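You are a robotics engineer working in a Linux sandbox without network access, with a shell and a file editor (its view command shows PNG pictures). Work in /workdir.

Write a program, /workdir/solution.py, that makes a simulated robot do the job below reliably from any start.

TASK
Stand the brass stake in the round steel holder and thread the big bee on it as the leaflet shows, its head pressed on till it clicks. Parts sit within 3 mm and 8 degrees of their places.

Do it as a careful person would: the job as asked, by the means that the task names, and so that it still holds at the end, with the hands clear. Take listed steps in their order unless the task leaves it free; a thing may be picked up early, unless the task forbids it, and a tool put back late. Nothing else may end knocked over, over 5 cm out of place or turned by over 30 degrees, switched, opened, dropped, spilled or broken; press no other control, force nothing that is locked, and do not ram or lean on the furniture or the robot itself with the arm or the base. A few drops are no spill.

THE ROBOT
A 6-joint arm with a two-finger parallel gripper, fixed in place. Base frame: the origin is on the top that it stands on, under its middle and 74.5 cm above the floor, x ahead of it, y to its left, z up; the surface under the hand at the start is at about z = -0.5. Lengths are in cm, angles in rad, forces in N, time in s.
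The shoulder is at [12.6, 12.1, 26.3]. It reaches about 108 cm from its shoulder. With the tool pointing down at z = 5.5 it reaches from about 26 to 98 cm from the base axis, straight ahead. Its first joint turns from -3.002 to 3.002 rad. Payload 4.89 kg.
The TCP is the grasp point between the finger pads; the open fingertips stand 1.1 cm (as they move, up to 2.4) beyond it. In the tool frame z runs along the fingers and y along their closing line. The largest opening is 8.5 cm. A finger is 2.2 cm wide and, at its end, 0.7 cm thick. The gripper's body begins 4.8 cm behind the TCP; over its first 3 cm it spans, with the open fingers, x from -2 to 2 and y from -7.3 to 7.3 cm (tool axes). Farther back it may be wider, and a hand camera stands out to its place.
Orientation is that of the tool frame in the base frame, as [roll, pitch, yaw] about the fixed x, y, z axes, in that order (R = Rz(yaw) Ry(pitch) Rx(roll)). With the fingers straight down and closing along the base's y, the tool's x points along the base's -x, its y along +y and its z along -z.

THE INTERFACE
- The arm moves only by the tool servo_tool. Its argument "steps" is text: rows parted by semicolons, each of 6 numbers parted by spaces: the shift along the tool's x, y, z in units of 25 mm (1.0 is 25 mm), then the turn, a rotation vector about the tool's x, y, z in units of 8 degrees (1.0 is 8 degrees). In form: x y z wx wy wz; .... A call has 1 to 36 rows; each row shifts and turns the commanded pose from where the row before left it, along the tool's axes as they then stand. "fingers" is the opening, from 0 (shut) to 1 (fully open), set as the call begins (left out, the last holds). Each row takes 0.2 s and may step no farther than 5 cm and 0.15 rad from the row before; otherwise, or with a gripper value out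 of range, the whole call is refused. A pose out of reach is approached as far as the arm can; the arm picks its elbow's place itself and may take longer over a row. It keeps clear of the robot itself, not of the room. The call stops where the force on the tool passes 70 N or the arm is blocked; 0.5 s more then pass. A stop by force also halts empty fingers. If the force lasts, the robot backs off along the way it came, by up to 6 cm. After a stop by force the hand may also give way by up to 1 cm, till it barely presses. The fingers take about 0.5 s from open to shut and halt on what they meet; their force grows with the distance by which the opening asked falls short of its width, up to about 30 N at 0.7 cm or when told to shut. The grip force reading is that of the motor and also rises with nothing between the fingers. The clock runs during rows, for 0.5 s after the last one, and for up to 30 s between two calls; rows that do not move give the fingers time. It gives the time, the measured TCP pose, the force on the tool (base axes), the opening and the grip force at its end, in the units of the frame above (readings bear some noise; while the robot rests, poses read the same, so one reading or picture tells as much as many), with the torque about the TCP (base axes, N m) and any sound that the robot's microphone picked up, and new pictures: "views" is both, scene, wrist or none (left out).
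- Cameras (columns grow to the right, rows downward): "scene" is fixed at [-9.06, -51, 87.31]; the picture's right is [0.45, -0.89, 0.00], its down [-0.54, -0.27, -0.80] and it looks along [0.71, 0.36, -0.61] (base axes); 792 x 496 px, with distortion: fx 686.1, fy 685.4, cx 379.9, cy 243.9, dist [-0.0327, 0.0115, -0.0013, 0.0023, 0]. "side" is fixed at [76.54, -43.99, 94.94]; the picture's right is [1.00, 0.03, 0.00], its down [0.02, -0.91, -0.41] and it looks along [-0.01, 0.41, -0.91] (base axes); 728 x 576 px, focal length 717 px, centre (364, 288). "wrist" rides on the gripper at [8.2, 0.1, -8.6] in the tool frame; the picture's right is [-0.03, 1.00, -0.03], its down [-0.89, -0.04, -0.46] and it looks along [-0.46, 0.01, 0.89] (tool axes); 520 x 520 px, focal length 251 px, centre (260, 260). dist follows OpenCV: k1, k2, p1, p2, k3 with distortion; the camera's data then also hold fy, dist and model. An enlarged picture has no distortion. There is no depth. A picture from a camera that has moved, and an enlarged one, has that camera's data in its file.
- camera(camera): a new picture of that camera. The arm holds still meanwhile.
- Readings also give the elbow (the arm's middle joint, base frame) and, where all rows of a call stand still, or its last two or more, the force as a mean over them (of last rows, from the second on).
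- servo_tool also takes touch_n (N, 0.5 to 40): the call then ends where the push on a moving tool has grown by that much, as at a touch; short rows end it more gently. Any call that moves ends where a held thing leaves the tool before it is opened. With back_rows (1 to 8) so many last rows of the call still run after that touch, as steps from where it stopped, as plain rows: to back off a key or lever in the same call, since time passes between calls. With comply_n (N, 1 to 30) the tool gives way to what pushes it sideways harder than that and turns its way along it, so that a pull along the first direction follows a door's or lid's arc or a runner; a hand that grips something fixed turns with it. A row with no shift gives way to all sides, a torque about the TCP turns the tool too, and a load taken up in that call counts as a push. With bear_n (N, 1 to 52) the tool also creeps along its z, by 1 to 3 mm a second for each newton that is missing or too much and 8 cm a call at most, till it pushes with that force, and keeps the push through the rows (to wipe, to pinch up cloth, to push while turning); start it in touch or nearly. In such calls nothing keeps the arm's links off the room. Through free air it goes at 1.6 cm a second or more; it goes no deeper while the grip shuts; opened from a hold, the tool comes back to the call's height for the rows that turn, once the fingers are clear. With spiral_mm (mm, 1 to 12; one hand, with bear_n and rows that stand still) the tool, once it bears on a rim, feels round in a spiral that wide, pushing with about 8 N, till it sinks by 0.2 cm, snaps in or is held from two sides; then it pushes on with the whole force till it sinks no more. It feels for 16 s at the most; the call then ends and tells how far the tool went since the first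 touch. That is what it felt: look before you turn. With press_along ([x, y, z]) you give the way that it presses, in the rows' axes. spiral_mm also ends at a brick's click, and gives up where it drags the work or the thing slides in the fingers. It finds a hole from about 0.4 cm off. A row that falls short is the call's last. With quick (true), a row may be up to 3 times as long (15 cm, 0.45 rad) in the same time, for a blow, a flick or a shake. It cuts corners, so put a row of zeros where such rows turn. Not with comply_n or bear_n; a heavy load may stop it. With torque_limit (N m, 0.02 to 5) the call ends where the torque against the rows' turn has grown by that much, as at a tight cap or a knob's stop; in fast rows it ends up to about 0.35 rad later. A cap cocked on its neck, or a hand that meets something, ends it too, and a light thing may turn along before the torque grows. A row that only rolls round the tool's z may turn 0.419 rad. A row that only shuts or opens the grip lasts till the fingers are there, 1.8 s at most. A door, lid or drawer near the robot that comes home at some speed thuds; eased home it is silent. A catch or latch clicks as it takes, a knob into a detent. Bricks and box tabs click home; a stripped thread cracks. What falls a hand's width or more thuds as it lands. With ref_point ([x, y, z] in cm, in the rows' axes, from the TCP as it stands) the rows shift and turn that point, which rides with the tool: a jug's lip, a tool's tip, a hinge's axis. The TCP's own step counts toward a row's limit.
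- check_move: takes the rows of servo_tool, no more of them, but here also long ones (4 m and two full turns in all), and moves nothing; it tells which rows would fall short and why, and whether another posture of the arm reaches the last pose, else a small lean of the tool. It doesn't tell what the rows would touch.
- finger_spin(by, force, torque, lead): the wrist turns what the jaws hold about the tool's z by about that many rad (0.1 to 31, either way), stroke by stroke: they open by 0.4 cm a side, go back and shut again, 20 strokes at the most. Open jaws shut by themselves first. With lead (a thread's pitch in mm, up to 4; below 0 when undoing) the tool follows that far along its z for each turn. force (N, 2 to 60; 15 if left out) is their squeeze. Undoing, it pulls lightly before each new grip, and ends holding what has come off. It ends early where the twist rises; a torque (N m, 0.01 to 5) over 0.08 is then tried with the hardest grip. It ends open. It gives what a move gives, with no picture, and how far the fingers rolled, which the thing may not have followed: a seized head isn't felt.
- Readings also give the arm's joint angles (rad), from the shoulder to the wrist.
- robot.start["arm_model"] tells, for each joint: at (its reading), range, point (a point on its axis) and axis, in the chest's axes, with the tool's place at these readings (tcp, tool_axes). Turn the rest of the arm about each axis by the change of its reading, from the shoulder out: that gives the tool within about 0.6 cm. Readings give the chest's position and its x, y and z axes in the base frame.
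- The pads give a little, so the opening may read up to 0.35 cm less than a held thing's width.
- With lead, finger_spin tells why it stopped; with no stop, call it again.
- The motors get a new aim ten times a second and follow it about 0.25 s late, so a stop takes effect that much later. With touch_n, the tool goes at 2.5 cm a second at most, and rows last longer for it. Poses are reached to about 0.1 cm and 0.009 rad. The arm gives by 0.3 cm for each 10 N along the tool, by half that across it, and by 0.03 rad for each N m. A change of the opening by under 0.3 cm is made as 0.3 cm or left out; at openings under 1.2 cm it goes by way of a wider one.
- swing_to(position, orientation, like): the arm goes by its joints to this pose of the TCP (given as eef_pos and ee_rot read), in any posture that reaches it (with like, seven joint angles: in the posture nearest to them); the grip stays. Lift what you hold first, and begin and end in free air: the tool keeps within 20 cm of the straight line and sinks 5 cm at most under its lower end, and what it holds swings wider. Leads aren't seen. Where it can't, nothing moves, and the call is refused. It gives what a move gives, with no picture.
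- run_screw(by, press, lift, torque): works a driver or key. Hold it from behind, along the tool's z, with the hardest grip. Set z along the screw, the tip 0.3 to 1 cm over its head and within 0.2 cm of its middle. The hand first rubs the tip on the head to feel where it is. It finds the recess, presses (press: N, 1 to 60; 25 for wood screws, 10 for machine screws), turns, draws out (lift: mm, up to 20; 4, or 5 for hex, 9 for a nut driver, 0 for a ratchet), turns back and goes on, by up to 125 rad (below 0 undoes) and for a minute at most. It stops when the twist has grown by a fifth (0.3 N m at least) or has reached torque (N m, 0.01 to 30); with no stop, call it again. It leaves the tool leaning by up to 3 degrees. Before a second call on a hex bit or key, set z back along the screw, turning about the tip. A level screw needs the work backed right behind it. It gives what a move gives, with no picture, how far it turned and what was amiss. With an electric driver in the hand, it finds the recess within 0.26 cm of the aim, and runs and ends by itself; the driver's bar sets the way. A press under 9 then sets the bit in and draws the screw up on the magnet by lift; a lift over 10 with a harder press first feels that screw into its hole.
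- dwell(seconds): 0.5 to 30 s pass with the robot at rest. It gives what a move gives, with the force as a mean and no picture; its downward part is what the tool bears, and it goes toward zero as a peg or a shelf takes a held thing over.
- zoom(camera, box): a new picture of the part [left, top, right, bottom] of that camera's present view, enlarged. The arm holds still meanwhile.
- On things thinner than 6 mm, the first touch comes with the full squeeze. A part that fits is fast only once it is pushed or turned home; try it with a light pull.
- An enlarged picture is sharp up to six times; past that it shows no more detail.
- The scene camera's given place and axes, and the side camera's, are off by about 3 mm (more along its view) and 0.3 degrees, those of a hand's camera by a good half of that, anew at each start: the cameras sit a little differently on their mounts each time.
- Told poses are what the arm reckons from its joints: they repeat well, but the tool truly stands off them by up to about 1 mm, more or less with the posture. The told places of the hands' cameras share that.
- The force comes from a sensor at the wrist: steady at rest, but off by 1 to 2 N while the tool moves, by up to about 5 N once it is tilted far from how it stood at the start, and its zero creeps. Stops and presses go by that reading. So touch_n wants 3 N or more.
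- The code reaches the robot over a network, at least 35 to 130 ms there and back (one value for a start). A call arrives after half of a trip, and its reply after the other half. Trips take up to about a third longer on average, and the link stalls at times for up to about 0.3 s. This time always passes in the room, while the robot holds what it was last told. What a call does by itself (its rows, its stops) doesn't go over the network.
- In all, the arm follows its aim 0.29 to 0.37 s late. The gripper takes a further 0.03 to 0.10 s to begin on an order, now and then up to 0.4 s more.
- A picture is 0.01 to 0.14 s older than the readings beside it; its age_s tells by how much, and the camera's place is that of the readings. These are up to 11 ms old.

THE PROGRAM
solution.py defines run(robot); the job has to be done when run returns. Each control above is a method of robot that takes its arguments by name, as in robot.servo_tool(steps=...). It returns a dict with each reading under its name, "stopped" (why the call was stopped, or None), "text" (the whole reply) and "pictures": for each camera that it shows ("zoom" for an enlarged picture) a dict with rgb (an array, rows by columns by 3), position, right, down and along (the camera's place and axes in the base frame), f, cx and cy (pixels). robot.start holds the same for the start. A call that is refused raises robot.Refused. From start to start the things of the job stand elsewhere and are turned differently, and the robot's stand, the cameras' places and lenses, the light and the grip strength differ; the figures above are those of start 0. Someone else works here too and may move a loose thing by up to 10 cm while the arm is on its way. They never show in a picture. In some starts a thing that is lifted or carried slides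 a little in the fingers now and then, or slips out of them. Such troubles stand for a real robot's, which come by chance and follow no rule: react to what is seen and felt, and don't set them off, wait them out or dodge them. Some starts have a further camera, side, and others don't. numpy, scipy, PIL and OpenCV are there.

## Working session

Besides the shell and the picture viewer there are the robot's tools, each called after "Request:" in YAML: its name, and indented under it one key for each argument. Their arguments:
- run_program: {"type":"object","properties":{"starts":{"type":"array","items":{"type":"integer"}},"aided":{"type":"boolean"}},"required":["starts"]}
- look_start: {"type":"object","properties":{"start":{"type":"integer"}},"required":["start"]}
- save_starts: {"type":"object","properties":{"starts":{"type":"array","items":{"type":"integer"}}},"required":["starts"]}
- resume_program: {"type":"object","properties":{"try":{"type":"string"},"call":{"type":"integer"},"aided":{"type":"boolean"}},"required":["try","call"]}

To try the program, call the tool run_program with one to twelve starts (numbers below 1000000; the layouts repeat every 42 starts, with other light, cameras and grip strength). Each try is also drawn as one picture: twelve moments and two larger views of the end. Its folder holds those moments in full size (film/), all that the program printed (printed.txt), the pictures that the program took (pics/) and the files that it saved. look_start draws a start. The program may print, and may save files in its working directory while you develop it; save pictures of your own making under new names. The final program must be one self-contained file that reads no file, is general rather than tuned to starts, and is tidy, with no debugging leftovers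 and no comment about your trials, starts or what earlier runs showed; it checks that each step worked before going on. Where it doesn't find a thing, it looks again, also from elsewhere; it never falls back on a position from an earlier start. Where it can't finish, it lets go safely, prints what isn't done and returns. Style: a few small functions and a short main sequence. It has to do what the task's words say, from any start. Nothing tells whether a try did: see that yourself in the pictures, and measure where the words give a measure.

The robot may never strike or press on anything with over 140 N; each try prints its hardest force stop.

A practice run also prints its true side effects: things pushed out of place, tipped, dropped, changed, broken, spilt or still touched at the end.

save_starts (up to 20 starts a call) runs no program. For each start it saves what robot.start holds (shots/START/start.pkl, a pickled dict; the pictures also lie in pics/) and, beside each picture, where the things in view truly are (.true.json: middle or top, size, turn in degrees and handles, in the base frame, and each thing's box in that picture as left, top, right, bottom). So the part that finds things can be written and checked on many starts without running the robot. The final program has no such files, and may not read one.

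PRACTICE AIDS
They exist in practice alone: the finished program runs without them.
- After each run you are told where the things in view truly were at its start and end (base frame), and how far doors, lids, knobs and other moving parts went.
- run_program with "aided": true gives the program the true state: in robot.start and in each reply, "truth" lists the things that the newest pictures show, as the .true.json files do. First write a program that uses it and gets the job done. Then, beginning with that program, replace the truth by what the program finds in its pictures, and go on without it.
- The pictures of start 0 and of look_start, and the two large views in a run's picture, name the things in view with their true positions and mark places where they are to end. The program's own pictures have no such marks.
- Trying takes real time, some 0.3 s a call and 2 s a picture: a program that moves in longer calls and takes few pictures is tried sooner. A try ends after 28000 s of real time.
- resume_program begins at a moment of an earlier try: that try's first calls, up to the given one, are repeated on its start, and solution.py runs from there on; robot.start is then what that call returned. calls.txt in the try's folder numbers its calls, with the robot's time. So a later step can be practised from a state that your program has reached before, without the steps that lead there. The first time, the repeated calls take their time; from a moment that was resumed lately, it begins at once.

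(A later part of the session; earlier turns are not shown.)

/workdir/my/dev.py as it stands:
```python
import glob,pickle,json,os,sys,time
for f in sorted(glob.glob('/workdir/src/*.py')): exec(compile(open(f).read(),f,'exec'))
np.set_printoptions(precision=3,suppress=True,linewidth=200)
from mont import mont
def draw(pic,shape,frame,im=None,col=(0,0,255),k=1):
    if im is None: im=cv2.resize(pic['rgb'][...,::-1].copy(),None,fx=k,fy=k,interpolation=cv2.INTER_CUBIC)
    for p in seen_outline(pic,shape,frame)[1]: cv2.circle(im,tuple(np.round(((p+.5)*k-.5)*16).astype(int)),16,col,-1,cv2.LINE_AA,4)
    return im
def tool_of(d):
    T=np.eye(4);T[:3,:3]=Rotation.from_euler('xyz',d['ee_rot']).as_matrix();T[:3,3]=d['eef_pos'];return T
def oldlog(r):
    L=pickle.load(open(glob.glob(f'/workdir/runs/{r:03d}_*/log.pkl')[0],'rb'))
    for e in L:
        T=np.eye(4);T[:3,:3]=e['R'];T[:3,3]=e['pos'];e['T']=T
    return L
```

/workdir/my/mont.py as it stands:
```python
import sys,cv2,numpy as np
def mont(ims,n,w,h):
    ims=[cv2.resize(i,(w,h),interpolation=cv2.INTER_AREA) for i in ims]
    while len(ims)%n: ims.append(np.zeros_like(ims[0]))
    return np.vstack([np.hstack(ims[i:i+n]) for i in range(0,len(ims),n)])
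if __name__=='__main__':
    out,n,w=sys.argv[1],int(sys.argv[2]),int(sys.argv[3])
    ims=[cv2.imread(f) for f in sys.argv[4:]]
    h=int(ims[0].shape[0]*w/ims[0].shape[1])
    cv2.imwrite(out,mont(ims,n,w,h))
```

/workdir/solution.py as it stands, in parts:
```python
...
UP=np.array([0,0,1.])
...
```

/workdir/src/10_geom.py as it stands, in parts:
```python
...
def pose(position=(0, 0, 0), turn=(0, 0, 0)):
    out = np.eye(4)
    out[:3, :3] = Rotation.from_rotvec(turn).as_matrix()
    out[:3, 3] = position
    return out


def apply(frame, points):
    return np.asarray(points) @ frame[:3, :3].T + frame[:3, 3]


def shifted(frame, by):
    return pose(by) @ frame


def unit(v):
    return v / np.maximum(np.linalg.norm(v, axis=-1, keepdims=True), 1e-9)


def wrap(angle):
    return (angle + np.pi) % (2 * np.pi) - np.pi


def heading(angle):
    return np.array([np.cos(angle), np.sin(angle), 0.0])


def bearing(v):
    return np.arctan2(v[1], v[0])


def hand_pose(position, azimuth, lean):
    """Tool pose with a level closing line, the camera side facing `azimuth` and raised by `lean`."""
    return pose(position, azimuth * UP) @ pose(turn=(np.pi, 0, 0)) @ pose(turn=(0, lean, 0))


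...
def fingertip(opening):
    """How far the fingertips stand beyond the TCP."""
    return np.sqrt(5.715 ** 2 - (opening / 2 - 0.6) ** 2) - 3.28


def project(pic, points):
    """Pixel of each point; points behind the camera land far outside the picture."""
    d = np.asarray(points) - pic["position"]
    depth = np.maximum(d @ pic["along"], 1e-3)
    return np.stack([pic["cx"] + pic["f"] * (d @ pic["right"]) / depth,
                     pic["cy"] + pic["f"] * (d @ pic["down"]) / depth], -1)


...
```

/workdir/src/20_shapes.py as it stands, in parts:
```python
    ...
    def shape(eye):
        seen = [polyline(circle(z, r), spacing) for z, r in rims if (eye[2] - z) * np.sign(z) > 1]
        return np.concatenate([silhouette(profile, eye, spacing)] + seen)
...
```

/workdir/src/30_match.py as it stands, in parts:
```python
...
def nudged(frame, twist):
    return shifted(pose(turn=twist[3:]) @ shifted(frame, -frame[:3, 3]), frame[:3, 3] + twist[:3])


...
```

View /workdir/my/a.png

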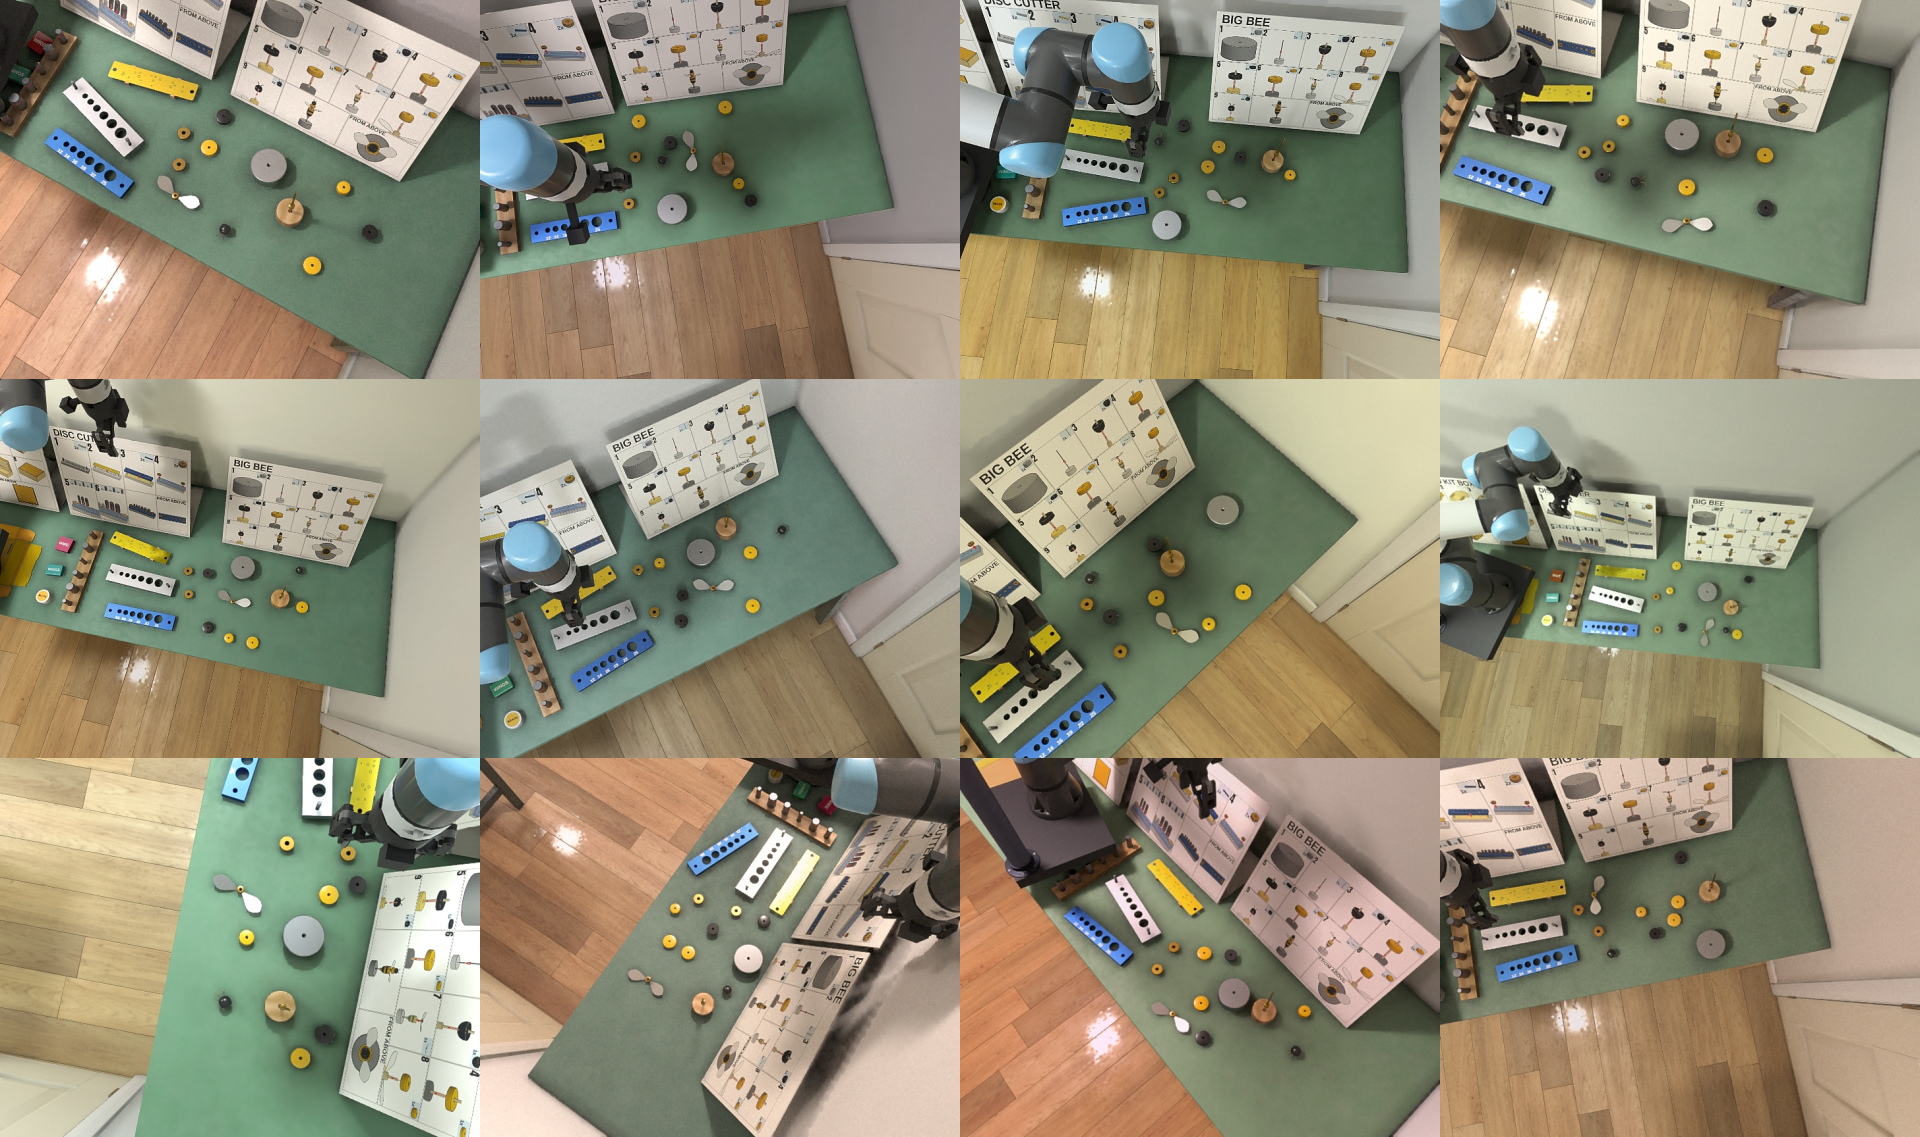

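```bash
cd /workdir/my && cat >> dev.py <<'E'
def truth(s):
    out={}
    for f in glob.glob(f'/workdir/shots/{s}/pics/*.true.json'):
        for t in json.load(open(f))['things']: out[(t['name'],tuple(t['centre']))]=t
    return list(out.values())
def start(s): return pickle.load(open(f'/workdir/shots/{s}/start.pkl','rb'))
E
cat > t4.py <<'E'
from dev import *
for s in list(range(48))+[84,85]:
    T=truth(s);g=lambda n:[t for t in T if n in t['name']]
    r=lambda t:np.hypot(t['centre'][0]-6,t['centre'][1]);b=lambda t:np.degrees(np.arctan2(t['centre'][1],t['centre'][0]-6))
    o=f'{s:2d} '
    for n in('wings','bee head'):
        for t in g(n)[:1] if n!='wings' else g('large wings'): o+=f"{n} r={r(t):5.1f} rel={(t['yaw']-(90 if n!='wings' else 0)-b(t)+180)%360-180:5.0f} "
    for n in('steel holder','brass stake'):
        for t in g(n):o+=f"{n[6:]} {r(t):5.1f} "
    o+='beads max %.1f'%max(r(t) for t in g('bead'))
    d=start(s);o+=f" start {np.round(d['eef_pos'])} q6 {d['joint angles'][-1]:.1f} zone {np.mean([b(t) for t in g('bead')]):.0f}"
    print(o)
E
python t4.py
```

```text
 0 wings r= 92.1 rel=   -9 bee head r= 77.3 rel=  117 holder  69.9 stake  83.7 beads max 78.7 start [ 54. -11.  31.] q6 -0.5 zone 0
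 1 wings r= 53.6 rel=   -1 bee head r= 66.6 rel=  -84 holder  68.3 stake  76.2 beads max 92.7 start [55. 24. 34.] q6 0.2 zone -6
 2 wings r= 78.2 rel=   85 bee head r= 70.4 rel= -111 holder  72.1 stake  85.7 beads max 92.0 start [  0. -62.  32.] q6 -1.9 zone -85
 3 wings r= 69.2 rel=  -12 bee head r= 53.0 rel=   37 holder  54.8 stake  82.2 beads max 86.5 start [55. 16. 25.] q6 0.1 zone 20
 4 wings r= 81.6 rel= -159 bee head r= 68.8 rel=   24 holder  76.7 stake  87.3 beads max 97.0 start [56.  2. 24.] q6 -0.2 zone 6
 5 wings r= 81.4 rel=  -14 bee head r=102.4 rel=  -52 holder  83.8 stake  95.7 beads max 102.8 start [54. 32. 34.] q6 0.4 zone -2
 6 wings r= 73.7 rel=  -30 bee head r= 97.4 rel= -162 holder  75.3 stake  85.3 beads max 87.0 start [47. 14. 30.] q6 0.0 zone 16
 7 wings r= 72.9 rel=  -74 bee head r= 69.5 rel=  -87 holder 100.4 stake  83.1 beads max 89.7 start [58. 11. 31.] q6 -0.0 zone 9
 8 wings r= 80.6 rel= -100 bee head r= 87.3 rel= -142 holder  79.7 stake  89.2 beads max 96.8 start [29. 38. 29.] q6 0.7 zone 20
 9 wings r= 59.2 rel= -108 bee head r= 79.1 rel= -138 holder  65.0 stake  78.2 beads max 87.4 start [60. 11. 28.] q6 -0.0 zone 7
10 wings r= 78.6 rel=  -87 bee head r= 70.0 rel=  149 holder  61.1 stake  76.1 beads max 66.4 start [58. 25. 34.] q6 0.2 zone -10
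11 wings r= 68.4 rel= -155 bee head r= 92.2 rel=  -91 holder  72.9 stake  80.8 beads max 87.7 start [ 31. -38.  33.] q6 -1.3 zone -75
12 wings r= 98.6 rel= -102 bee head r= 71.7 rel= -117 holder  76.2 stake  85.0 beads max 92.0 start [40. 21. 32.] q6 0.2 zone -5
13 wings r= 56.9 rel= -118 bee head r= 57.1 rel=  140 holder  84.4 stake  86.7 beads max 82.3 start [45.  1. 27.] q6 -0.3 zone -4
14 wings r= 92.3 rel= -170 bee head r=103.9 rel=   87 holder  81.0 stake  89.3 beads max 91.2 start [ 48. -10.  33.] q6 -0.6 zone -7
15 wings r= 64.4 rel=  167 bee head r= 84.0 rel=  -63 holder  79.3 stake  89.2 beads max 93.8 start [41. 18. 31.] q6 0.1 zone 6
16 wings r= 89.6 rel=  -96 bee head r= 72.7 rel=  -26 holder  70.6 stake  80.7 beads max 92.1 start [24. 46. 30.] q6 0.9 zone 87
17 wings r= 54.3 rel=   26 bee head r= 56.0 rel=   38 holder  68.2 stake  79.8 beads max 82.1 start [62.  2. 30.] q6 -0.2 zone 6
18 wings r= 76.5 rel= -159 bee head r= 54.8 rel= -178 holder  61.5 stake  81.4 beads max 92.6 start [48. 21. 27.] q6 0.2 zone -4
19 wings r= 53.3 rel=  100 bee head r= 91.5 rel=   43 holder  62.7 stake  73.4 beads max 88.4 start [51. -5. 27.] q6 -0.4 zone 3
20 wings r= 68.0 rel= -154 bee head r= 78.9 rel=  -10 holder  80.6 stake  73.2 beads max 93.9 start [ 58. -22.  33.] q6 -0.6 zone -1
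21 wings r= 58.8 rel=  168 bee head r= 80.1 rel=  179 holder  94.5 stake  70.8 beads max 72.0 start [ -4. -56.  30.] q6 -2.0 zone -72
22 wings r= 82.4 rel=   76 bee head r= 66.2 rel=  -18 holder  78.2 stake  90.4 beads max 98.1 start [32. 48. 27.] q6 0.8 zone 87
23 wings r= 72.2 rel=  -54 bee head r= 83.9 rel=  129 holder  78.1 stake  93.3 beads max 96.7 start [46. 16. 27.] q6 0.1 zone -7
24 wings r= 62.4 rel=  -77 bee head r= 67.8 rel=    7 holder  71.4 stake  79.1 beads max 68.8 start [33. 34. 24.] q6 0.6 zone 15
25 wings r= 80.5 rel=  110 bee head r= 81.4 rel=  161 holder  88.7 stake  92.7 beads max 97.4 start [  5. -46.  30.] q6 -1.9 zone -82
26 wings r= 86.0 rel=   94 bee head r= 75.9 rel=  -99 holder  72.6 stake  85.2 beads max 95.3 start [55.  0. 27.] q6 -0.3 zone -1
27 wings r= 56.6 rel=  117 bee head r= 81.7 rel=  -65 holder  94.3 stake  71.3 beads max 70.5 start [ 26. -46.  31.] q6 -1.4 zone -74
28 wings r= 62.4 rel=  137 bee head r= 84.0 rel= -157 holder  69.1 stake  88.5 beads max 94.9 start [53.  1. 28.] q6 -0.3 zone -7
29 wings r= 94.7 rel= -121 bee head r= 60.8 rel=   52 holder  70.4 stake  82.1 beads max 92.1 start [ 42. -22.  25.] q6 -0.9 zone -79
30 wings r= 69.6 rel=   10 bee head r= 73.5 rel= -153 holder  72.2 stake  86.7 beads max 78.9 start [62.  4. 30.] q6 -0.2 zone 22
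31 wings r= 85.3 rel= -168 bee head r= 72.3 rel=  -23 holder  66.1 stake  68.2 beads max 73.4 start [ -4. -59.  35.] q6 -2.0 zone -83
32 wings r= 78.8 rel= -157 bee head r= 90.4 rel=  -90 holder  78.4 stake  87.4 beads max 97.5 start [16. 44. 33.] q6 1.0 zone 92
33 wings r= 50.1 rel=  155 bee head r= 70.7 rel=  -25 holder  62.2 stake  78.1 beads max 87.0 start [63. -6. 34.] q6 -0.3 zone 14
34 wings r= 63.4 rel=  -86 bee head r= 78.9 rel=   -8 holder  90.6 stake  77.0 beads max 80.1 start [-28. -72.  44.] q6 -2.2 zone -73
35 wings r=100.5 rel=  -50 bee head r= 72.8 rel=  170 holder  70.0 stake  81.8 beads max 91.7 start [ -5. -56.  36.] q6 -2.0 zone -86
36 wings r= 96.2 rel=  -19 bee head r= 88.8 rel=  113 holder  79.5 stake  89.4 beads max 94.8 start [  3. -45.  27.] q6 -1.9 zone -81
37 wings r= 49.9 rel= -150 bee head r= 59.2 rel=  149 holder  67.4 stake  78.3 beads max 87.2 start [39. 26. 30.] q6 0.3 zone 1
38 wings r= 83.2 rel=  -13 bee head r= 83.1 rel=  -21 holder  76.9 stake  95.8 beads max 92.8 start [-26.  43.  33.] q6 2.0 zone 90
39 wings r= 76.5 rel=  -22 bee head r= 83.5 rel=  -58 holder  63.4 stake  85.4 beads max 91.4 start [44. -9. 28.] q6 -0.6 zone 12
40 wings r= 67.6 rel=   -3 bee head r= 57.3 rel=   35 holder  66.3 stake  80.5 beads max 89.9 start [ 42. -34.  28.] q6 -1.0 zone 4
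41 wings r= 60.7 rel=  -61 bee head r= 73.4 rel=  100 holder  96.0 stake  83.1 beads max 84.9 start [ 43. -23.  35.] q6 -0.9 zone -11
42 wings r= 92.1 rel=   -9 bee head r= 77.3 rel=  117 holder  69.9 stake  83.7 beads max 78.7 start [50. 28. 34.] q6 0.3 zone 0
43 wings r= 53.6 rel=   -1 bee head r= 66.5 rel=  -84 holder  68.3 stake  76.2 beads max 92.7 start [46. 19. 35.] q6 0.1 zone -6
44 wings r= 78.2 rel=   85 bee head r= 70.4 rel= -111 holder  72.1 stake  85.7 beads max 92.0 start [ 27. -45.  27.] q6 -1.4 zone -85
45 wings r= 69.2 rel=  -12 bee head r= 53.0 rel=   37 holder  54.8 stake  82.2 beads max 86.5 start [29. 38. 33.] q6 0.7 zone 20
46 wings r= 77.2 rel= -155 bee head r= 64.0 rel=   28 holder  71.0 stake  81.5 beads max 92.1 start [40. 15. 34.] q6 0.0 zone 2
47 wings r= 71.5 rel=  -14 bee head r= 92.7 rel=  -53 holder  74.2 stake  85.7 beads max 92.9 start [51. -4. 28.] q6 -0.4 zone -2
84 wings r= 92.1 rel=   -9 bee head r= 77.3 rel=  117 holder  69.9 stake  83.7 beads max 78.7 start [ 50. -37.  33.] q6 -0.9 zone 0
85 wings r= 53.6 rel=   -1 bee head r= 66.6 rel=  -84 holder  68.3 stake  76.2 beads max 92.7 start [ 31. -36.  28.] q6 -1.3 zone -6
```

```bash
cd /workdir/runs && for r in 006 007 008; do echo == $r; ls ${r}_start0; wc -l ${r}_start0/calls.txt; tail -4 ${r}_start0/calls.txt | cut -c1-200; tail -12 ${r}_start0/printed.txt | cut -c1-220; done
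```

```text
== 006
calls.txt
film
film.png
log.pkl
pics
printed.txt
solution.py
52 006_start0/calls.txt
49 62.8 s servo_tool
50 64.8 s servo_tool
51 64.9 s zoom
52 65.0 s camera
joint angles: [-0.106, 0.651, 0.0, 1.471, 2.128, 1.574, -0.604]
elbow: [31.69, -2.0, 60.1]
joints allow a turn about the tool's z of: [3.665, -2.443]
chest position: [0.01, -0.01, 26.31]
chest axes: [[1.0, 0.0, 0.0], [0.0, 1.0, 0.0], [0.0, 0.0, 1.0]]
stopped in row 19: the force on the tool changed by as much as was asked; the commanded pose now lies on the row's line, as far along as the tool got
    brass stake [76.0, 5.6, 8.9] -31.0 3 [0.9, 17.0]
    round steel holder [75.7, 5.4, 1.2] -69.0 0 [-0.5, 2.9]
grip t=62.8 [76.23  5.88 15.34] F [-0.8, 0.4, -0.1] w 2.49 0.0 None 
move t=64.8 [76.31  5.92 21.38] err [0.08 0.04 0.04] [-0.004 -0.004  0.007] F [-1.1, -0.7, -1.3] w 2.49 0.1 None 
    brass stake [75.6, 5.3, 8.1] -34.0 1 [0.1, 16.1]
    round steel holder [75.7, 5.4, 1.2] -69.0 0 [-0.5, 2.9]
== 007
calls.txt
film
film.png
log.pkl
pics
printed.txt
solution.py
165 007_start0/calls.txt
162 234.9 s servo_tool
163 235.1 s zoom
164 236.6 s servo_tool
165 236.8 s camera
    flat bead [75.7, 5.1, 10.8] 106.0 2 [10.1, 11.4]
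    flat bead [75.7, 5.0, 11.9] 128.0 2 [11.2, 12.5]
grip t=187.3 [97.32 -3.86  2.28] F [0.0, 0.0, 0.6] w 1.41 29.6 None 
move t=200.9 [75.7   4.38 17.32] err [ 0.    -0.051 -0.008] [ 0.     0.003 -0.001] F [-0.4, 0.3, -0.3] w 1.41 29.5 None 
move t=202.7 [75.71  4.42 15.58] err [ 0.01  -0.011  0.052] [ 0.     0.003 -0.001] F [-1.0, 0.4, -0.6] w 1.41 29.9 None 
    brass stake [75.7, 5.2, 8.1] -31.0 2 [0.1, 16.1]
    pair of large wings [74.9, 4.9, 13.1] 94.0 2 [12.2, 13.9]
grip t=217.9 [60.77 -2.75  1.94] F [-0.2, 0.3, -0.9] w 2.89 29.8 None 
move t=230.2 [75.74  4.97 17.11] err [ 0.04 -0.03  0.01] [0.    0.003 0.001] F [-0.4, -0.3, -0.2] w 2.89 30.0 None 
move t=231.6 [75.75  5.01 16.29] err [ 0.05  0.01 -0.01] [-0.003 -0.008  0.002] F [-0.9, 0.1, -0.7] w 2.89 29.7 None 
    brass stake [75.7, 5.2, 8.1] -31.0 2 [0.1, 16.1]
    barrel bead [75.7, 4.9, 14.3] 160.0 2 [13.4, 15.2]
== 008
calls.txt
film
film.png
log.pkl
pics
printed.txt
solution.py
201 008_start0/calls.txt
198 293.1 s camera
199 293.2 s zoom
200 293.4 s zoom
201 293.5 s camera
move t=283.7 [73.32  2.79 17.46] err [ 0.   -0.09  2.23] [-0.04   0.02   0.006] F [1.7, 1.7, -0.7] w 2.36 29.8 stopped in row 17: the arm was blocked (forearm on something outside); the commanded pose is now the measured
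['chest axes: [[1.0, 0.0, 0.0], [0.0, 1.0, 0.0], [0.0, 0.0, 1.0]]', 'hardest press of base, trunk or arm so far: 80 N', 'stops so far: 3', 'stopped in row 17: the arm was blocked (forearm on something outside); the comma
    bee head [74.6, 3.4, 18.0] 114.0 3 [16.3, 19.8]
    barrel bead [75.8, 4.9, 14.3] 160.0 2 [13.4, 15.2]
move t=289.4 [73.29  2.71 16.34] err [-0.03 -0.08  0.08] [-0.04   0.019  0.005] F [2.3, 1.7, -0.4] w 2.36 29.9 None 
['hardest press of base, trunk or arm so far: 80 N', 'stops so far: 3'] []
    bee head [74.6, 3.3, 16.9] 114.0 3 [15.2, 18.7]
    barrel bead [75.8, 4.9, 14.3] 161.0 2 [13.4, 15.2]
grip t=291.2 [73.3   2.7  16.32] F [2.0, 1.3, 0.9] w 4.48 0.1 None 
    bee head [55.9, -1.1, 0.7] -116.0 90 [-1.0, 2.4]
    barrel bead [75.2, 5.6, 14.3] 158.0 2 [13.4, 15.1]
    pair of large wings [74.5, 5.5, 13.0] 93.0 2 [12.2, 13.8]
```

```bash
cd /workdir/my && python -c "
from dev import *
d=start(0)
print({k:v for k,v in d.items() if k not in('pictures','text')})
print({k:v for k,v in d['pictures']['scene'].items() if k!='rgb'})
"
```

```text
{'stopped': None, 'clock': 0.0, 'eef_pos': [54.0, -10.93, 30.72], 'ee_rot': [3.141, 0.0, -3.141], 'wrist_force': [0.0, 0.0, 0.0], 'moment': [0.0, 0.0, 0.0], 'grip_width': 8.51, 'grasp_force': 0.1, 'joint angles': [-0.499, 0.016, 0.0, 1.916, 1.934, 1.571, -0.501], 'elbow': [6.9, 0.29, 68.8], 'chest position': [0.01, -0.01, 26.31], 'chest axes': [[1.0, 0.0, 0.0], [0.0, 1.0, 0.0], [0.0, 0.0, 1.0]], 'arm_model': {'at': [-0.49934, 0.01606, 0.0, 1.91637, 1.9333, 1.57062, -0.50021], 'range': [[-2.96706, 2.96706], [-1.65806, 1.95477], [0.0, 0.0], [0.03491, 2.86234], [-1.15192, 4.76475], [-2.96706, 2.96706], [-3.05433, 3.05433]], 'point': [[6.0, 0.0, 0.0], [12.61, 12.11, 0.0], [12.61, 12.11, 0.0], [6.94, 0.29, 42.5],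 [39.12, -17.27, 28.63], [45.2, -6.12, 28.63], [53.99, -10.91, 18.64]], 'axis': [[0.0, 0.0, 1.0], [0.4789, 0.8779, 0.0], [0.0, 0.0, 0.0], [0.4789, 0.8779, 0.0], [-0.4789, -0.8779, 0.0], [-0.8779, 0.4789, -0.0008], [0.0008, -0.0002, -1.0]], 'slides': [False, False, False, False, False, False, False], 'tcp': [54.0, -10.92, 4.43], 'tool_axes': [[-1.0, -0.0008, -0.0008], [-0.0008, 1.0, -0.0002], [0.0008, -0.0002, -1.0]]}}
{'position': array([ -9.06, -51.  ,  87.31]), 'right': array([ 0.45 , -0.893,  0.   ]), 'down': array([-0.54 , -0.272, -0.796]), 'along': array([ 0.711,  0.358, -0.605]), 'f': 686.1, 'cx': 379.9, 'cy': 243.9, 'fy': 685.4, 'dist': array([-0.033,  0.011, -0.001,  0.002,  0.   ]), 'model': 'radial', 'age_s': 0.023}
```

```bash
cd /workdir && cat > src/40_arm.py <<'E'
# ---------------------------------------------------------------- the arm

SHOULDER = np.array([6.0, 0.0, 26.3])


def posture(tool):
    """For tool poses: points along the wrist and forearm, the reach to spare and the last joint's angle."""
    x, z = tool[..., :3, 0], tool[..., :3, 2]
    wrist = tool[..., :3, 3] - 24.2 * z
    out = (wrist - SHOULDER) * [1, 1, 0]
    sine = 13.4 / np.linalg.norm(out, axis=-1, keepdims=True)
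    left = unit(out) * sine + np.cross(UP, unit(out)) * np.sqrt(abs(1 - sine ** 2))
    back = unit(np.cross(left, z))
    forearm = wrist + 10 * back - 13.4 * left
    points = [wrist + 10 * back] + [forearm + d * unit(SHOULDER - forearm) for d in (0, 10, 20)]
    roll = np.arctan2((np.cross(back, x) * z).sum(-1), (back * x).sum(-1))
    return np.stack(points, -2), 81.7 - np.linalg.norm(forearm - SHOULDER, axis=-1), roll


def path(start, goal, step):
    """Poses along a straight line, rolling the hand the way round that its last joint allows."""
    axis = np.cross(start[:3, 2], goal[:3, 2])
    swing = np.arctan2(np.linalg.norm(axis), start[:3, 2] @ goal[:3, 2])
    roll = posture(goal)[2] - posture(start)[2]
    roll += wrap(bearing((pose(turn=swing * unit(axis)) @ start)[:3, :3].T @ goal[:3, 0]) - roll)
    way = goal[:3, 3] - start[:3, 3]
    count = int(max(np.linalg.norm(way) / step, np.hypot(swing, roll) / 0.14)) + 1
    return [nudged(start, t * np.r_[way, swing * unit(axis)]) @ pose(turn=t * roll * UP)
            for t in np.arange(1, count + 1) / count]


class Arm:
    """Moves the tool and takes pictures with the hand's camera."""

    def __init__(self, robot):
        self.robot = robot
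        self.note(robot.start)
        self.view = robot.camera(camera="wrist")["pictures"]["wrist"]
        self.view_tool = self.tool
        self.camera_error = np.zeros(3)

    def note(self, reply):
        self.reply = reply
        self.tool = pose(reply["eef_pos"], Rotation.from_euler("xyz", reply["ee_rot"]).as_rotvec())
        self.width = reply["grip_width"]

    def move(self, *goals, step=4.0, **options):
        """Go through the poses; False if a touch or a force stopped the arm."""
        poses = [self.tool]
        for goal in goals:
            poses += path(poses[-1], goal, step)
        steps = [np.linalg.inv(a) @ b for a, b in zip(poses, poses[1:] + poses[-1:])]
        rows = [np.r_[s[:3, 3] / 2.5, Rotation.from_matrix(s[:3, :3]).as_rotvec(degrees=True) / 8] for s in steps]
        for first in range(0, len(rows), 36):
            text = ";".join(" ".join(f"{v:.5f}" for v in row) for row in rows[first:first + 36])
            self.note(self.robot.servo_tool(steps=text, **options))
            if self.reply["stopped"]:
                return False
        return True

    def shift(self, by, **options):
        return self.move(shifted(self.tool, by), **options)

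    def grip(self, opening):
        self.move(self.tool, fingers=float(np.clip(opening / 8.5, 0, 1)))

    def zoom(self, box):
        pic = dict(self.robot.zoom(camera="wrist", box=[int(v) for v in box])["pictures"]["zoom"])
        pic["position"] = pic["position"] - self.tool[:3, :3] @ self.camera_error
        pic["fingers"] = finger_mask(pic, self.tool, self.width)
        return pic

    def look(self, point, radius):
        """An enlarged picture of the surroundings of a point."""
        point = apply(self.view_tool @ np.linalg.inv(self.tool), point)
        size = len(self.view["rgb"])
        half = np.clip(radius * self.view["f"] / ((point - self.view["position"]) @ self.view["along"]),
                       size / 12, size / 2)
        centre = np.clip(project(self.view, point), half, size - half).round()
        return self.zoom(np.r_[centre - int(half), centre + int(half)])


def finger_mask(pic, tool, opening):
    """Where the fingers hide the view."""
    mask = np.zeros(pic["rgb"].shape[:2], np.uint8)
    for side, (thick, near, far) in itertools.product((1, -1), ((0.75, -0.05, 3.8), (2.4, 3.0, 6.0))):
        corners = [(x, side * (opening / 2 + y), fingertip(opening) - z)
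                   for x in (-1.15, 1.15) for y in (-0.03, thick) for z in (near, far)]
        cv2.fillConvexPoly(mask, cv2.convexHull(project(pic, apply(tool, corners)).astype(np.int32)), 1)
    return mask


E
cat > my/build.sh <<'E'
#!/bin/bash
# usage: build.sh [extra files]
cd /workdir; cat src/*.py "$@" > solution.py; python -m py_compile solution.py && wc -l solution.py
E
chmod +x my/build.sh
cat > my/x1.py <<'E'
import pickle
np.set_printoptions(precision=2,suppress=True,linewidth=200)
def run(robot):
    a=Arm(robot); log=[]
    def tr(*names):
        T=robot.camera(camera='side')['truth']+robot.camera(camera='wrist')['truth']
        o={t['name']:t for t in T}
        for n in names: print('   ',n,o[n]['centre'],o[n]['yaw'],o[n]['tilt'],o[n]['foot_top_z'])
        return o
    def rep(): print(a.reply['clock'],a.tool[:3,3],a.reply['wrist_force'],a.width,a.reply['stopped'],{k:v for k,v in a.reply.items() if 'sound' in k or 'hear' in k})
    o=tr('bee head','barrel bead','brass stake'); h=o['bee head']
    ax=np.radians(h['yaw']-90); c=np.array(h['centre'])-.6*heading(ax); c[2]=-.5+1.2
    th=np.radians(30); d=.5
    T=hand_pose(c,ax,-th)@pose((0,0,d-fingertip(2.4)))
    up=lambda T,z:shifted(T,(z-T[2,3])*UP)
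    a.move(up(a.tool,28),up(T,28),up(T,7),fingers=4/8.5);rep()
    log.append(dict(tag='pre',pic=a.look(c,3),T=a.tool))
    a.move(T,touch_n=5);rep();a.grip(0);rep()
    log.append(dict(tag='held',pic=a.look(c,3),T=a.tool))
    b=np.array(o['barrel bead']['centre']); s=np.array(o['brass stake']['centre']); tip=s+(b-s)*8/6.2
    P=hand_pose(tip+2.0*UP,np.radians(15),np.radians(60))@pose((0,0,d-fingertip(2.4)))
    a.move(up(a.tool,28),up(P,28),P);rep()
    log.append(dict(tag='held',pic=a.look(tip+2*UP,3),T=a.tool))
    tr('bee head','barrel bead','brass stake');print(tip)
    pickle.dump(log,open('log.pkl','wb'))
E
my/build.sh my/x1.py
```

```text
387 solution.py
```

Request:
resume_program:
  try: "007_start0"
  call: 164
  aided: true

```text
start 0: the program ran to its end; ended at 253 s after 12 calls; force stops 0; side effects: bb head is still touched; picture: runs/011_start0/film.png
truly, at the start (base frame, cm): round steel holder middle [75.7, 5.4, 1.2], turned -69.0 degrees; brass stake middle [89.5, 6.4, 8.1], turned -31.0 degrees; tapered tail bead middle [57.9, 14.6, 0.5], turned 52.0 degrees; flat bead middle [62.8, 6.7, 0.1], turned 123.0 degrees; flat bead middle [83.9, -11.0, 0.1], turned 144.0 degrees; flat bead middle [57.8, -8.6, 0.1], turned 143.0 degrees; pair of large wings middle [98.0, -3.2, 0.2], turned -11.0 degrees; barrel bead middle [60.8, -2.8, 0.3], turned 103.0 degrees; bee head middle [83.1, -5.0, 0.7], turned -157.0 degrees; guide plate middle [42.3, -9.4, 0.2], turned -15.0 degrees; thumb nut middle [57.1, 1.3, 0.2], turned 98.0 degrees; cutter die middle [43.2, 1.4, 2.0], turned -30.0 degrees; thumb nut middle [55.5, 8.5, 0.2], turned 97.0 degrees; can strip middle [41.4, 13.0, 0.8], turned -15.0 degrees; strip rest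 middle [41.4, 13.0, 0.1], turned -15.0 degrees; round punch middle [23.7, -3.2, 2.5], turned -2.0 degrees
truly, at the end (base frame, cm): round steel holder middle [75.7, 5.4, 1.2], turned -69.0 degrees; brass stake middle [75.6, 5.2, 8.1], turned -31.0 degrees; tapered tail bead middle [75.5, 5.1, 8.1], turned 54.0 degrees; flat bead middle [75.5, 5.1, 9.6], turned 128.0 degrees; flat bead middle [75.5, 5.1, 10.7], turned 107.0 degrees; flat bead middle [75.5, 5.0, 11.8], turned 128.0 degrees; pair of large wings middle [74.7, 4.9, 13.0], turned 94.0 degrees; barrel bead middle [75.5, 4.9, 14.3], turned 160.0 degrees; bee head middle [75.6, 4.8, 18.8], turned 104.0 degrees; wooden stake rest middle [89.2, 6.2, 1.0], turned -5.0 degrees; bee leaflet middle [87.6, 23.3, 12.8], turned -3.0 degrees; thumb nut middle [57.1, 1.3, 0.2], turned 98.0 degrees; thumb nut middle [55.5, 8.5, 0.2], turned 97.0 degrees; cutter die middle [43.2, 1.4, 2.0], turned -30.0 degrees; can strip middle [41.4, 13.0, 0.8], turned -15.0 degrees; strip rest middle [41.4, 13.0, 0.1], turned -15.0 degrees
    bee head [83.1, -5.0, 0.7] -157.0 90 [-0.5, 1.9]
    barrel bead [75.7, 4.9, 14.3] 160.0 2 [13.4, 15.2]
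    brass stake [75.7, 5.2, 8.1] -31.0 2 [0.1, 16.1]
242.0 [82.97 -4.68  7.09] [-0.3, -0.6, 0.3] 3.95 None {}
245.1 [83.05 -4.66  2.38] [-0.8, 0.1, 0.1] 3.95 None {}
246.4 [83.05 -4.66  2.38] [-0.7, 0.0, 0.0] 2.39 None {}
252.9 [74.04  4.44 19.07] [1.3, 0.8, -0.6] 2.39 None {}
    bee head [75.6, 4.8, 18.8] 104.0 0 [17.1, 20.5]
    barrel bead [75.5, 4.9, 14.3] 160.0 2 [13.4, 15.1]
    brass stake [75.6, 5.2, 8.1] -31.0 2 [0.1, 16.1]
[75.7   4.81 16.1 ]
```

```bash
cd /workdir && ls runs/011_start0/pics; tail -3 runs/011_start0/calls.txt; python my/mont.py my/a.png 4 450 $(ls runs/011_start0/pics/*zoom.png|tail -3) $(ls runs/011_start0/pics/*side.png|tail -1)
```

```text
198_wrist.json
198_wrist.png
199_side.json
199_side.png
200_wrist.json
200_wrist.png
202_zoom.json
202_zoom.png
205_zoom.json
205_zoom.png
208_zoom.json
208_zoom.png
209_side.json
209_side.png
210_wrist.json
210_wrist.png
174 253.1 s zoom
175 253.2 s camera
176 253.3 s camera
```

View /workdir/my/a.png

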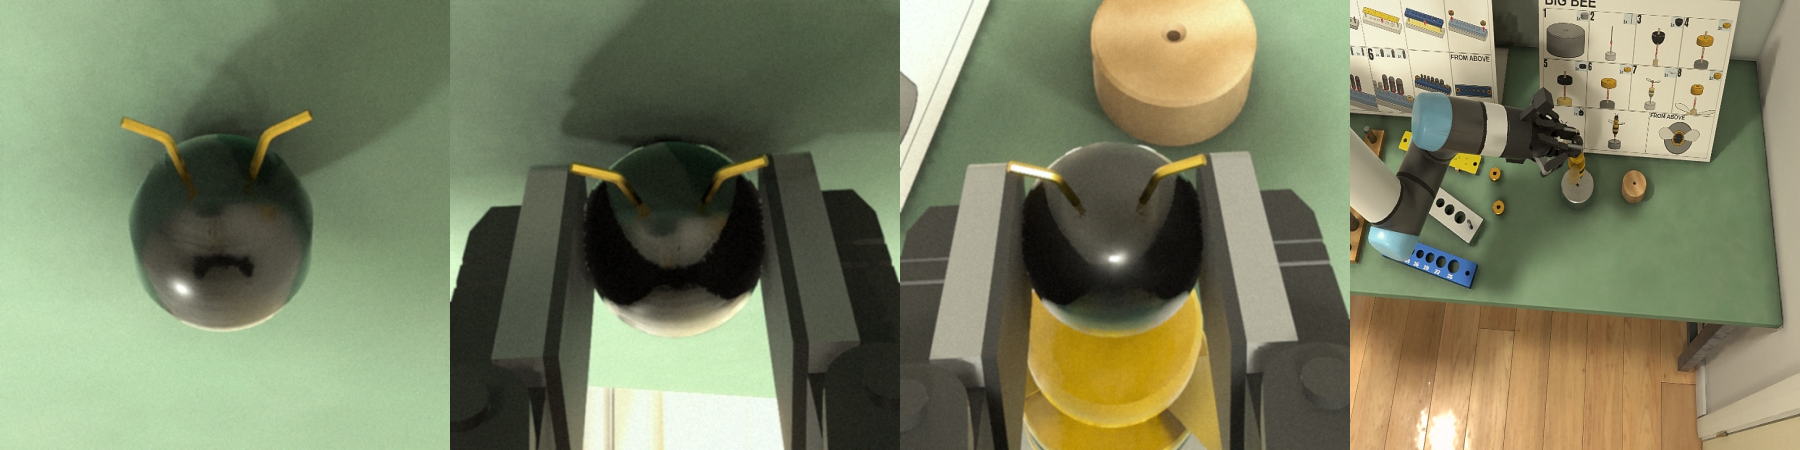

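```bash
cd /workdir && cat > my/x0.py <<'E'
import pickle
np.set_printoptions(precision=2,suppress=True,linewidth=200)
def run(robot):
    a=Arm(robot); log=[]
    def tr(*names):
        T=robot.camera(camera='side')['truth']+robot.camera(camera='wrist')['truth']
        o={t['name']:t for t in T}
        for n in names: print('   ',n,o[n]['centre'],o[n]['yaw'],o[n]['tilt'],o[n]['foot_top_z'])
        return o
    def rep(): print(a.reply['clock'],a.tool[:3,3],a.reply['wrist_force'],a.width,a.reply['stopped'],{k:v for k,v in a.reply.items() if 'sound' in k or 'hear' in k})
E
cat > my/x1.py <<'E'
    a.shift([0,0,-.9]);rep()
    for i in range(16):
        a.shift([0,0,-.15]);rep()
        if 'click' in a.reply['text']: print(a.reply['text'],list(a.reply));tr('bee head','barrel bead')
        if i==3: tr('bee head')
        if abs(a.reply['wrist_force'][2])>35: break
    a.look(apply(a.tool,[0,0,1.8]),3)
    tr('bee head','barrel bead','brass stake','pair of large wings')
E
my/build.sh my/x0.py my/x1.py
```

```text
380 solution.py
```

Request:
resume_program:
  try: "011_start0"
  call: 173
  aided: true

```text
start 0: the program ran to its end; ended at 274 s after 23 calls; force stops 0; side effects: bb chest is still touched; bb head is still touched; picture: runs/012_start0/film.png
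truly, at the start (base frame, cm): round steel holder middle [75.7, 5.4, 1.2], turned -69.0 degrees; brass stake middle [89.5, 6.4, 8.1], turned -31.0 degrees; tapered tail bead middle [57.9, 14.6, 0.5], turned 52.0 degrees; flat bead middle [62.8, 6.7, 0.1], turned 123.0 degrees; flat bead middle [83.9, -11.0, 0.1], turned 144.0 degrees; flat bead middle [57.8, -8.6, 0.1], turned 143.0 degrees; pair of large wings middle [98.0, -3.2, 0.2], turned -11.0 degrees; barrel bead middle [60.8, -2.8, 0.3], turned 103.0 degrees; bee head middle [83.1, -5.0, 0.7], turned -157.0 degrees; guide plate middle [42.3, -9.4, 0.2], turned -15.0 degrees; thumb nut middle [57.1, 1.3, 0.2], turned 98.0 degrees; cutter die middle [43.2, 1.4, 2.0], turned -30.0 degrees; thumb nut middle [55.5, 8.5, 0.2], turned 97.0 degrees; can strip middle [41.4, 13.0, 0.8], turned -15.0 degrees; strip rest middle [41.4, 13.0, 0.1], turned -15.0 degrees; round punch middle [23.7, -3.2, 2.5], turned -2.0 degrees
truly, at the end (base frame, cm): round steel holder middle [75.7, 5.4, 1.2], turned -69.0 degrees; brass stake middle [75.6, 5.1, 8.1], turned -31.0 degrees; tapered tail bead middle [75.6, 5.1, 8.1], turned 54.0 degrees; flat bead middle [75.6, 5.1, 9.6], turned 129.0 degrees; flat bead middle [75.6, 5.0, 10.7], turned 108.0 degrees; flat bead middle [75.6, 4.9, 11.8], turned 129.0 degrees; pair of large wings middle [74.8, 4.8, 12.9], turned 95.0 degrees; barrel bead middle [75.6, 4.9, 14.2], turned 160.0 degrees; bee head middle [75.5, 4.8, 16.7], turned 104.0 degrees; wooden stake rest middle [89.2, 6.2, 1.0], turned -5.0 degrees; thumb nut middle [57.1, 1.3, 0.2], turned 98.0 degrees; bee leaflet middle [87.6, 23.3, 12.8], turned -3.0 degrees; thumb nut middle [55.5, 8.5, 0.2], turned 97.0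 degrees; cutter die middle [43.2, 1.4, 2.0], turned -30.0 degrees; can strip middle [41.4, 13.0, 0.8], turned -15.0 degrees; strip rest middle [41.4, 13.0, 0.1], turned -15.0 degrees
254.2 [74.    4.43 18.1 ] [1.6, 0.3, -0.4] 2.39 None {}
255.4 [74.    4.42 17.99] [1.5, 0.5, 0.5] 2.39 None {}
256.6 [74.09  4.47 17.89] [1.8, 0.0, 2.1] 2.39 None {}
257.8 [74.07  4.44 17.83] [1.5, 0.5, 4.0] 2.39 None {}
258.9 [74.06  4.44 17.74] [1.6, 1.0, 6.9] 2.39 None {}
    bee head [75.6, 4.9, 17.5] 104.0 1 [15.8, 19.2]
260.4 [74.04  4.44 17.66] [1.5, 0.6, 7.5] 2.39 None {}
261.5 [74.01  4.42 17.56] [1.2, 0.7, 9.4] 2.39 None {}
262.7 [73.98  4.4  17.49] [1.8, 1.4, 11.1] 2.39 None {}
263.9 [74.02  4.44 17.16] [0.8, 1.2, 7.1] 2.39 None {'heard': 'snap'}
265.0 [73.99  4.44 17.14] [1.0, 1.0, 9.1] 2.39 None {}
266.2 [73.97  4.44 17.11] [0.5, 1.3, 12.2] 2.39 None {}
267.4 [73.95  4.44 17.09] [0.8, 1.3, 14.8] 2.39 None {}
268.5 [73.97  4.36 17.06] [1.0, 1.9, 17.1] 2.39 None {}
269.7 [73.95  4.37 17.04] [0.9, 1.5, 19.4] 2.39 None {}
270.9 [73.98  4.41 17.01] [0.2, 1.4, 23.6] 2.39 None {}
272.0 [73.98  4.42 17.  ] [0.7, 1.2, 25.8] 2.39 None {}
273.2 [73.95  4.42 16.98] [0.3, 1.3, 28.0] 2.39 None {}
    bee head [75.5, 4.8, 16.7] 104.0 1 [15.0, 18.5]
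    barrel bead [75.6, 4.9, 14.2] 160.0 2 [13.4, 15.1]
    brass stake [75.6, 5.1, 8.1] -31.0 2 [0.1, 16.1]
    pair of large wings [74.8, 4.8, 12.9] 95.0 2 [12.2, 13.7]
```

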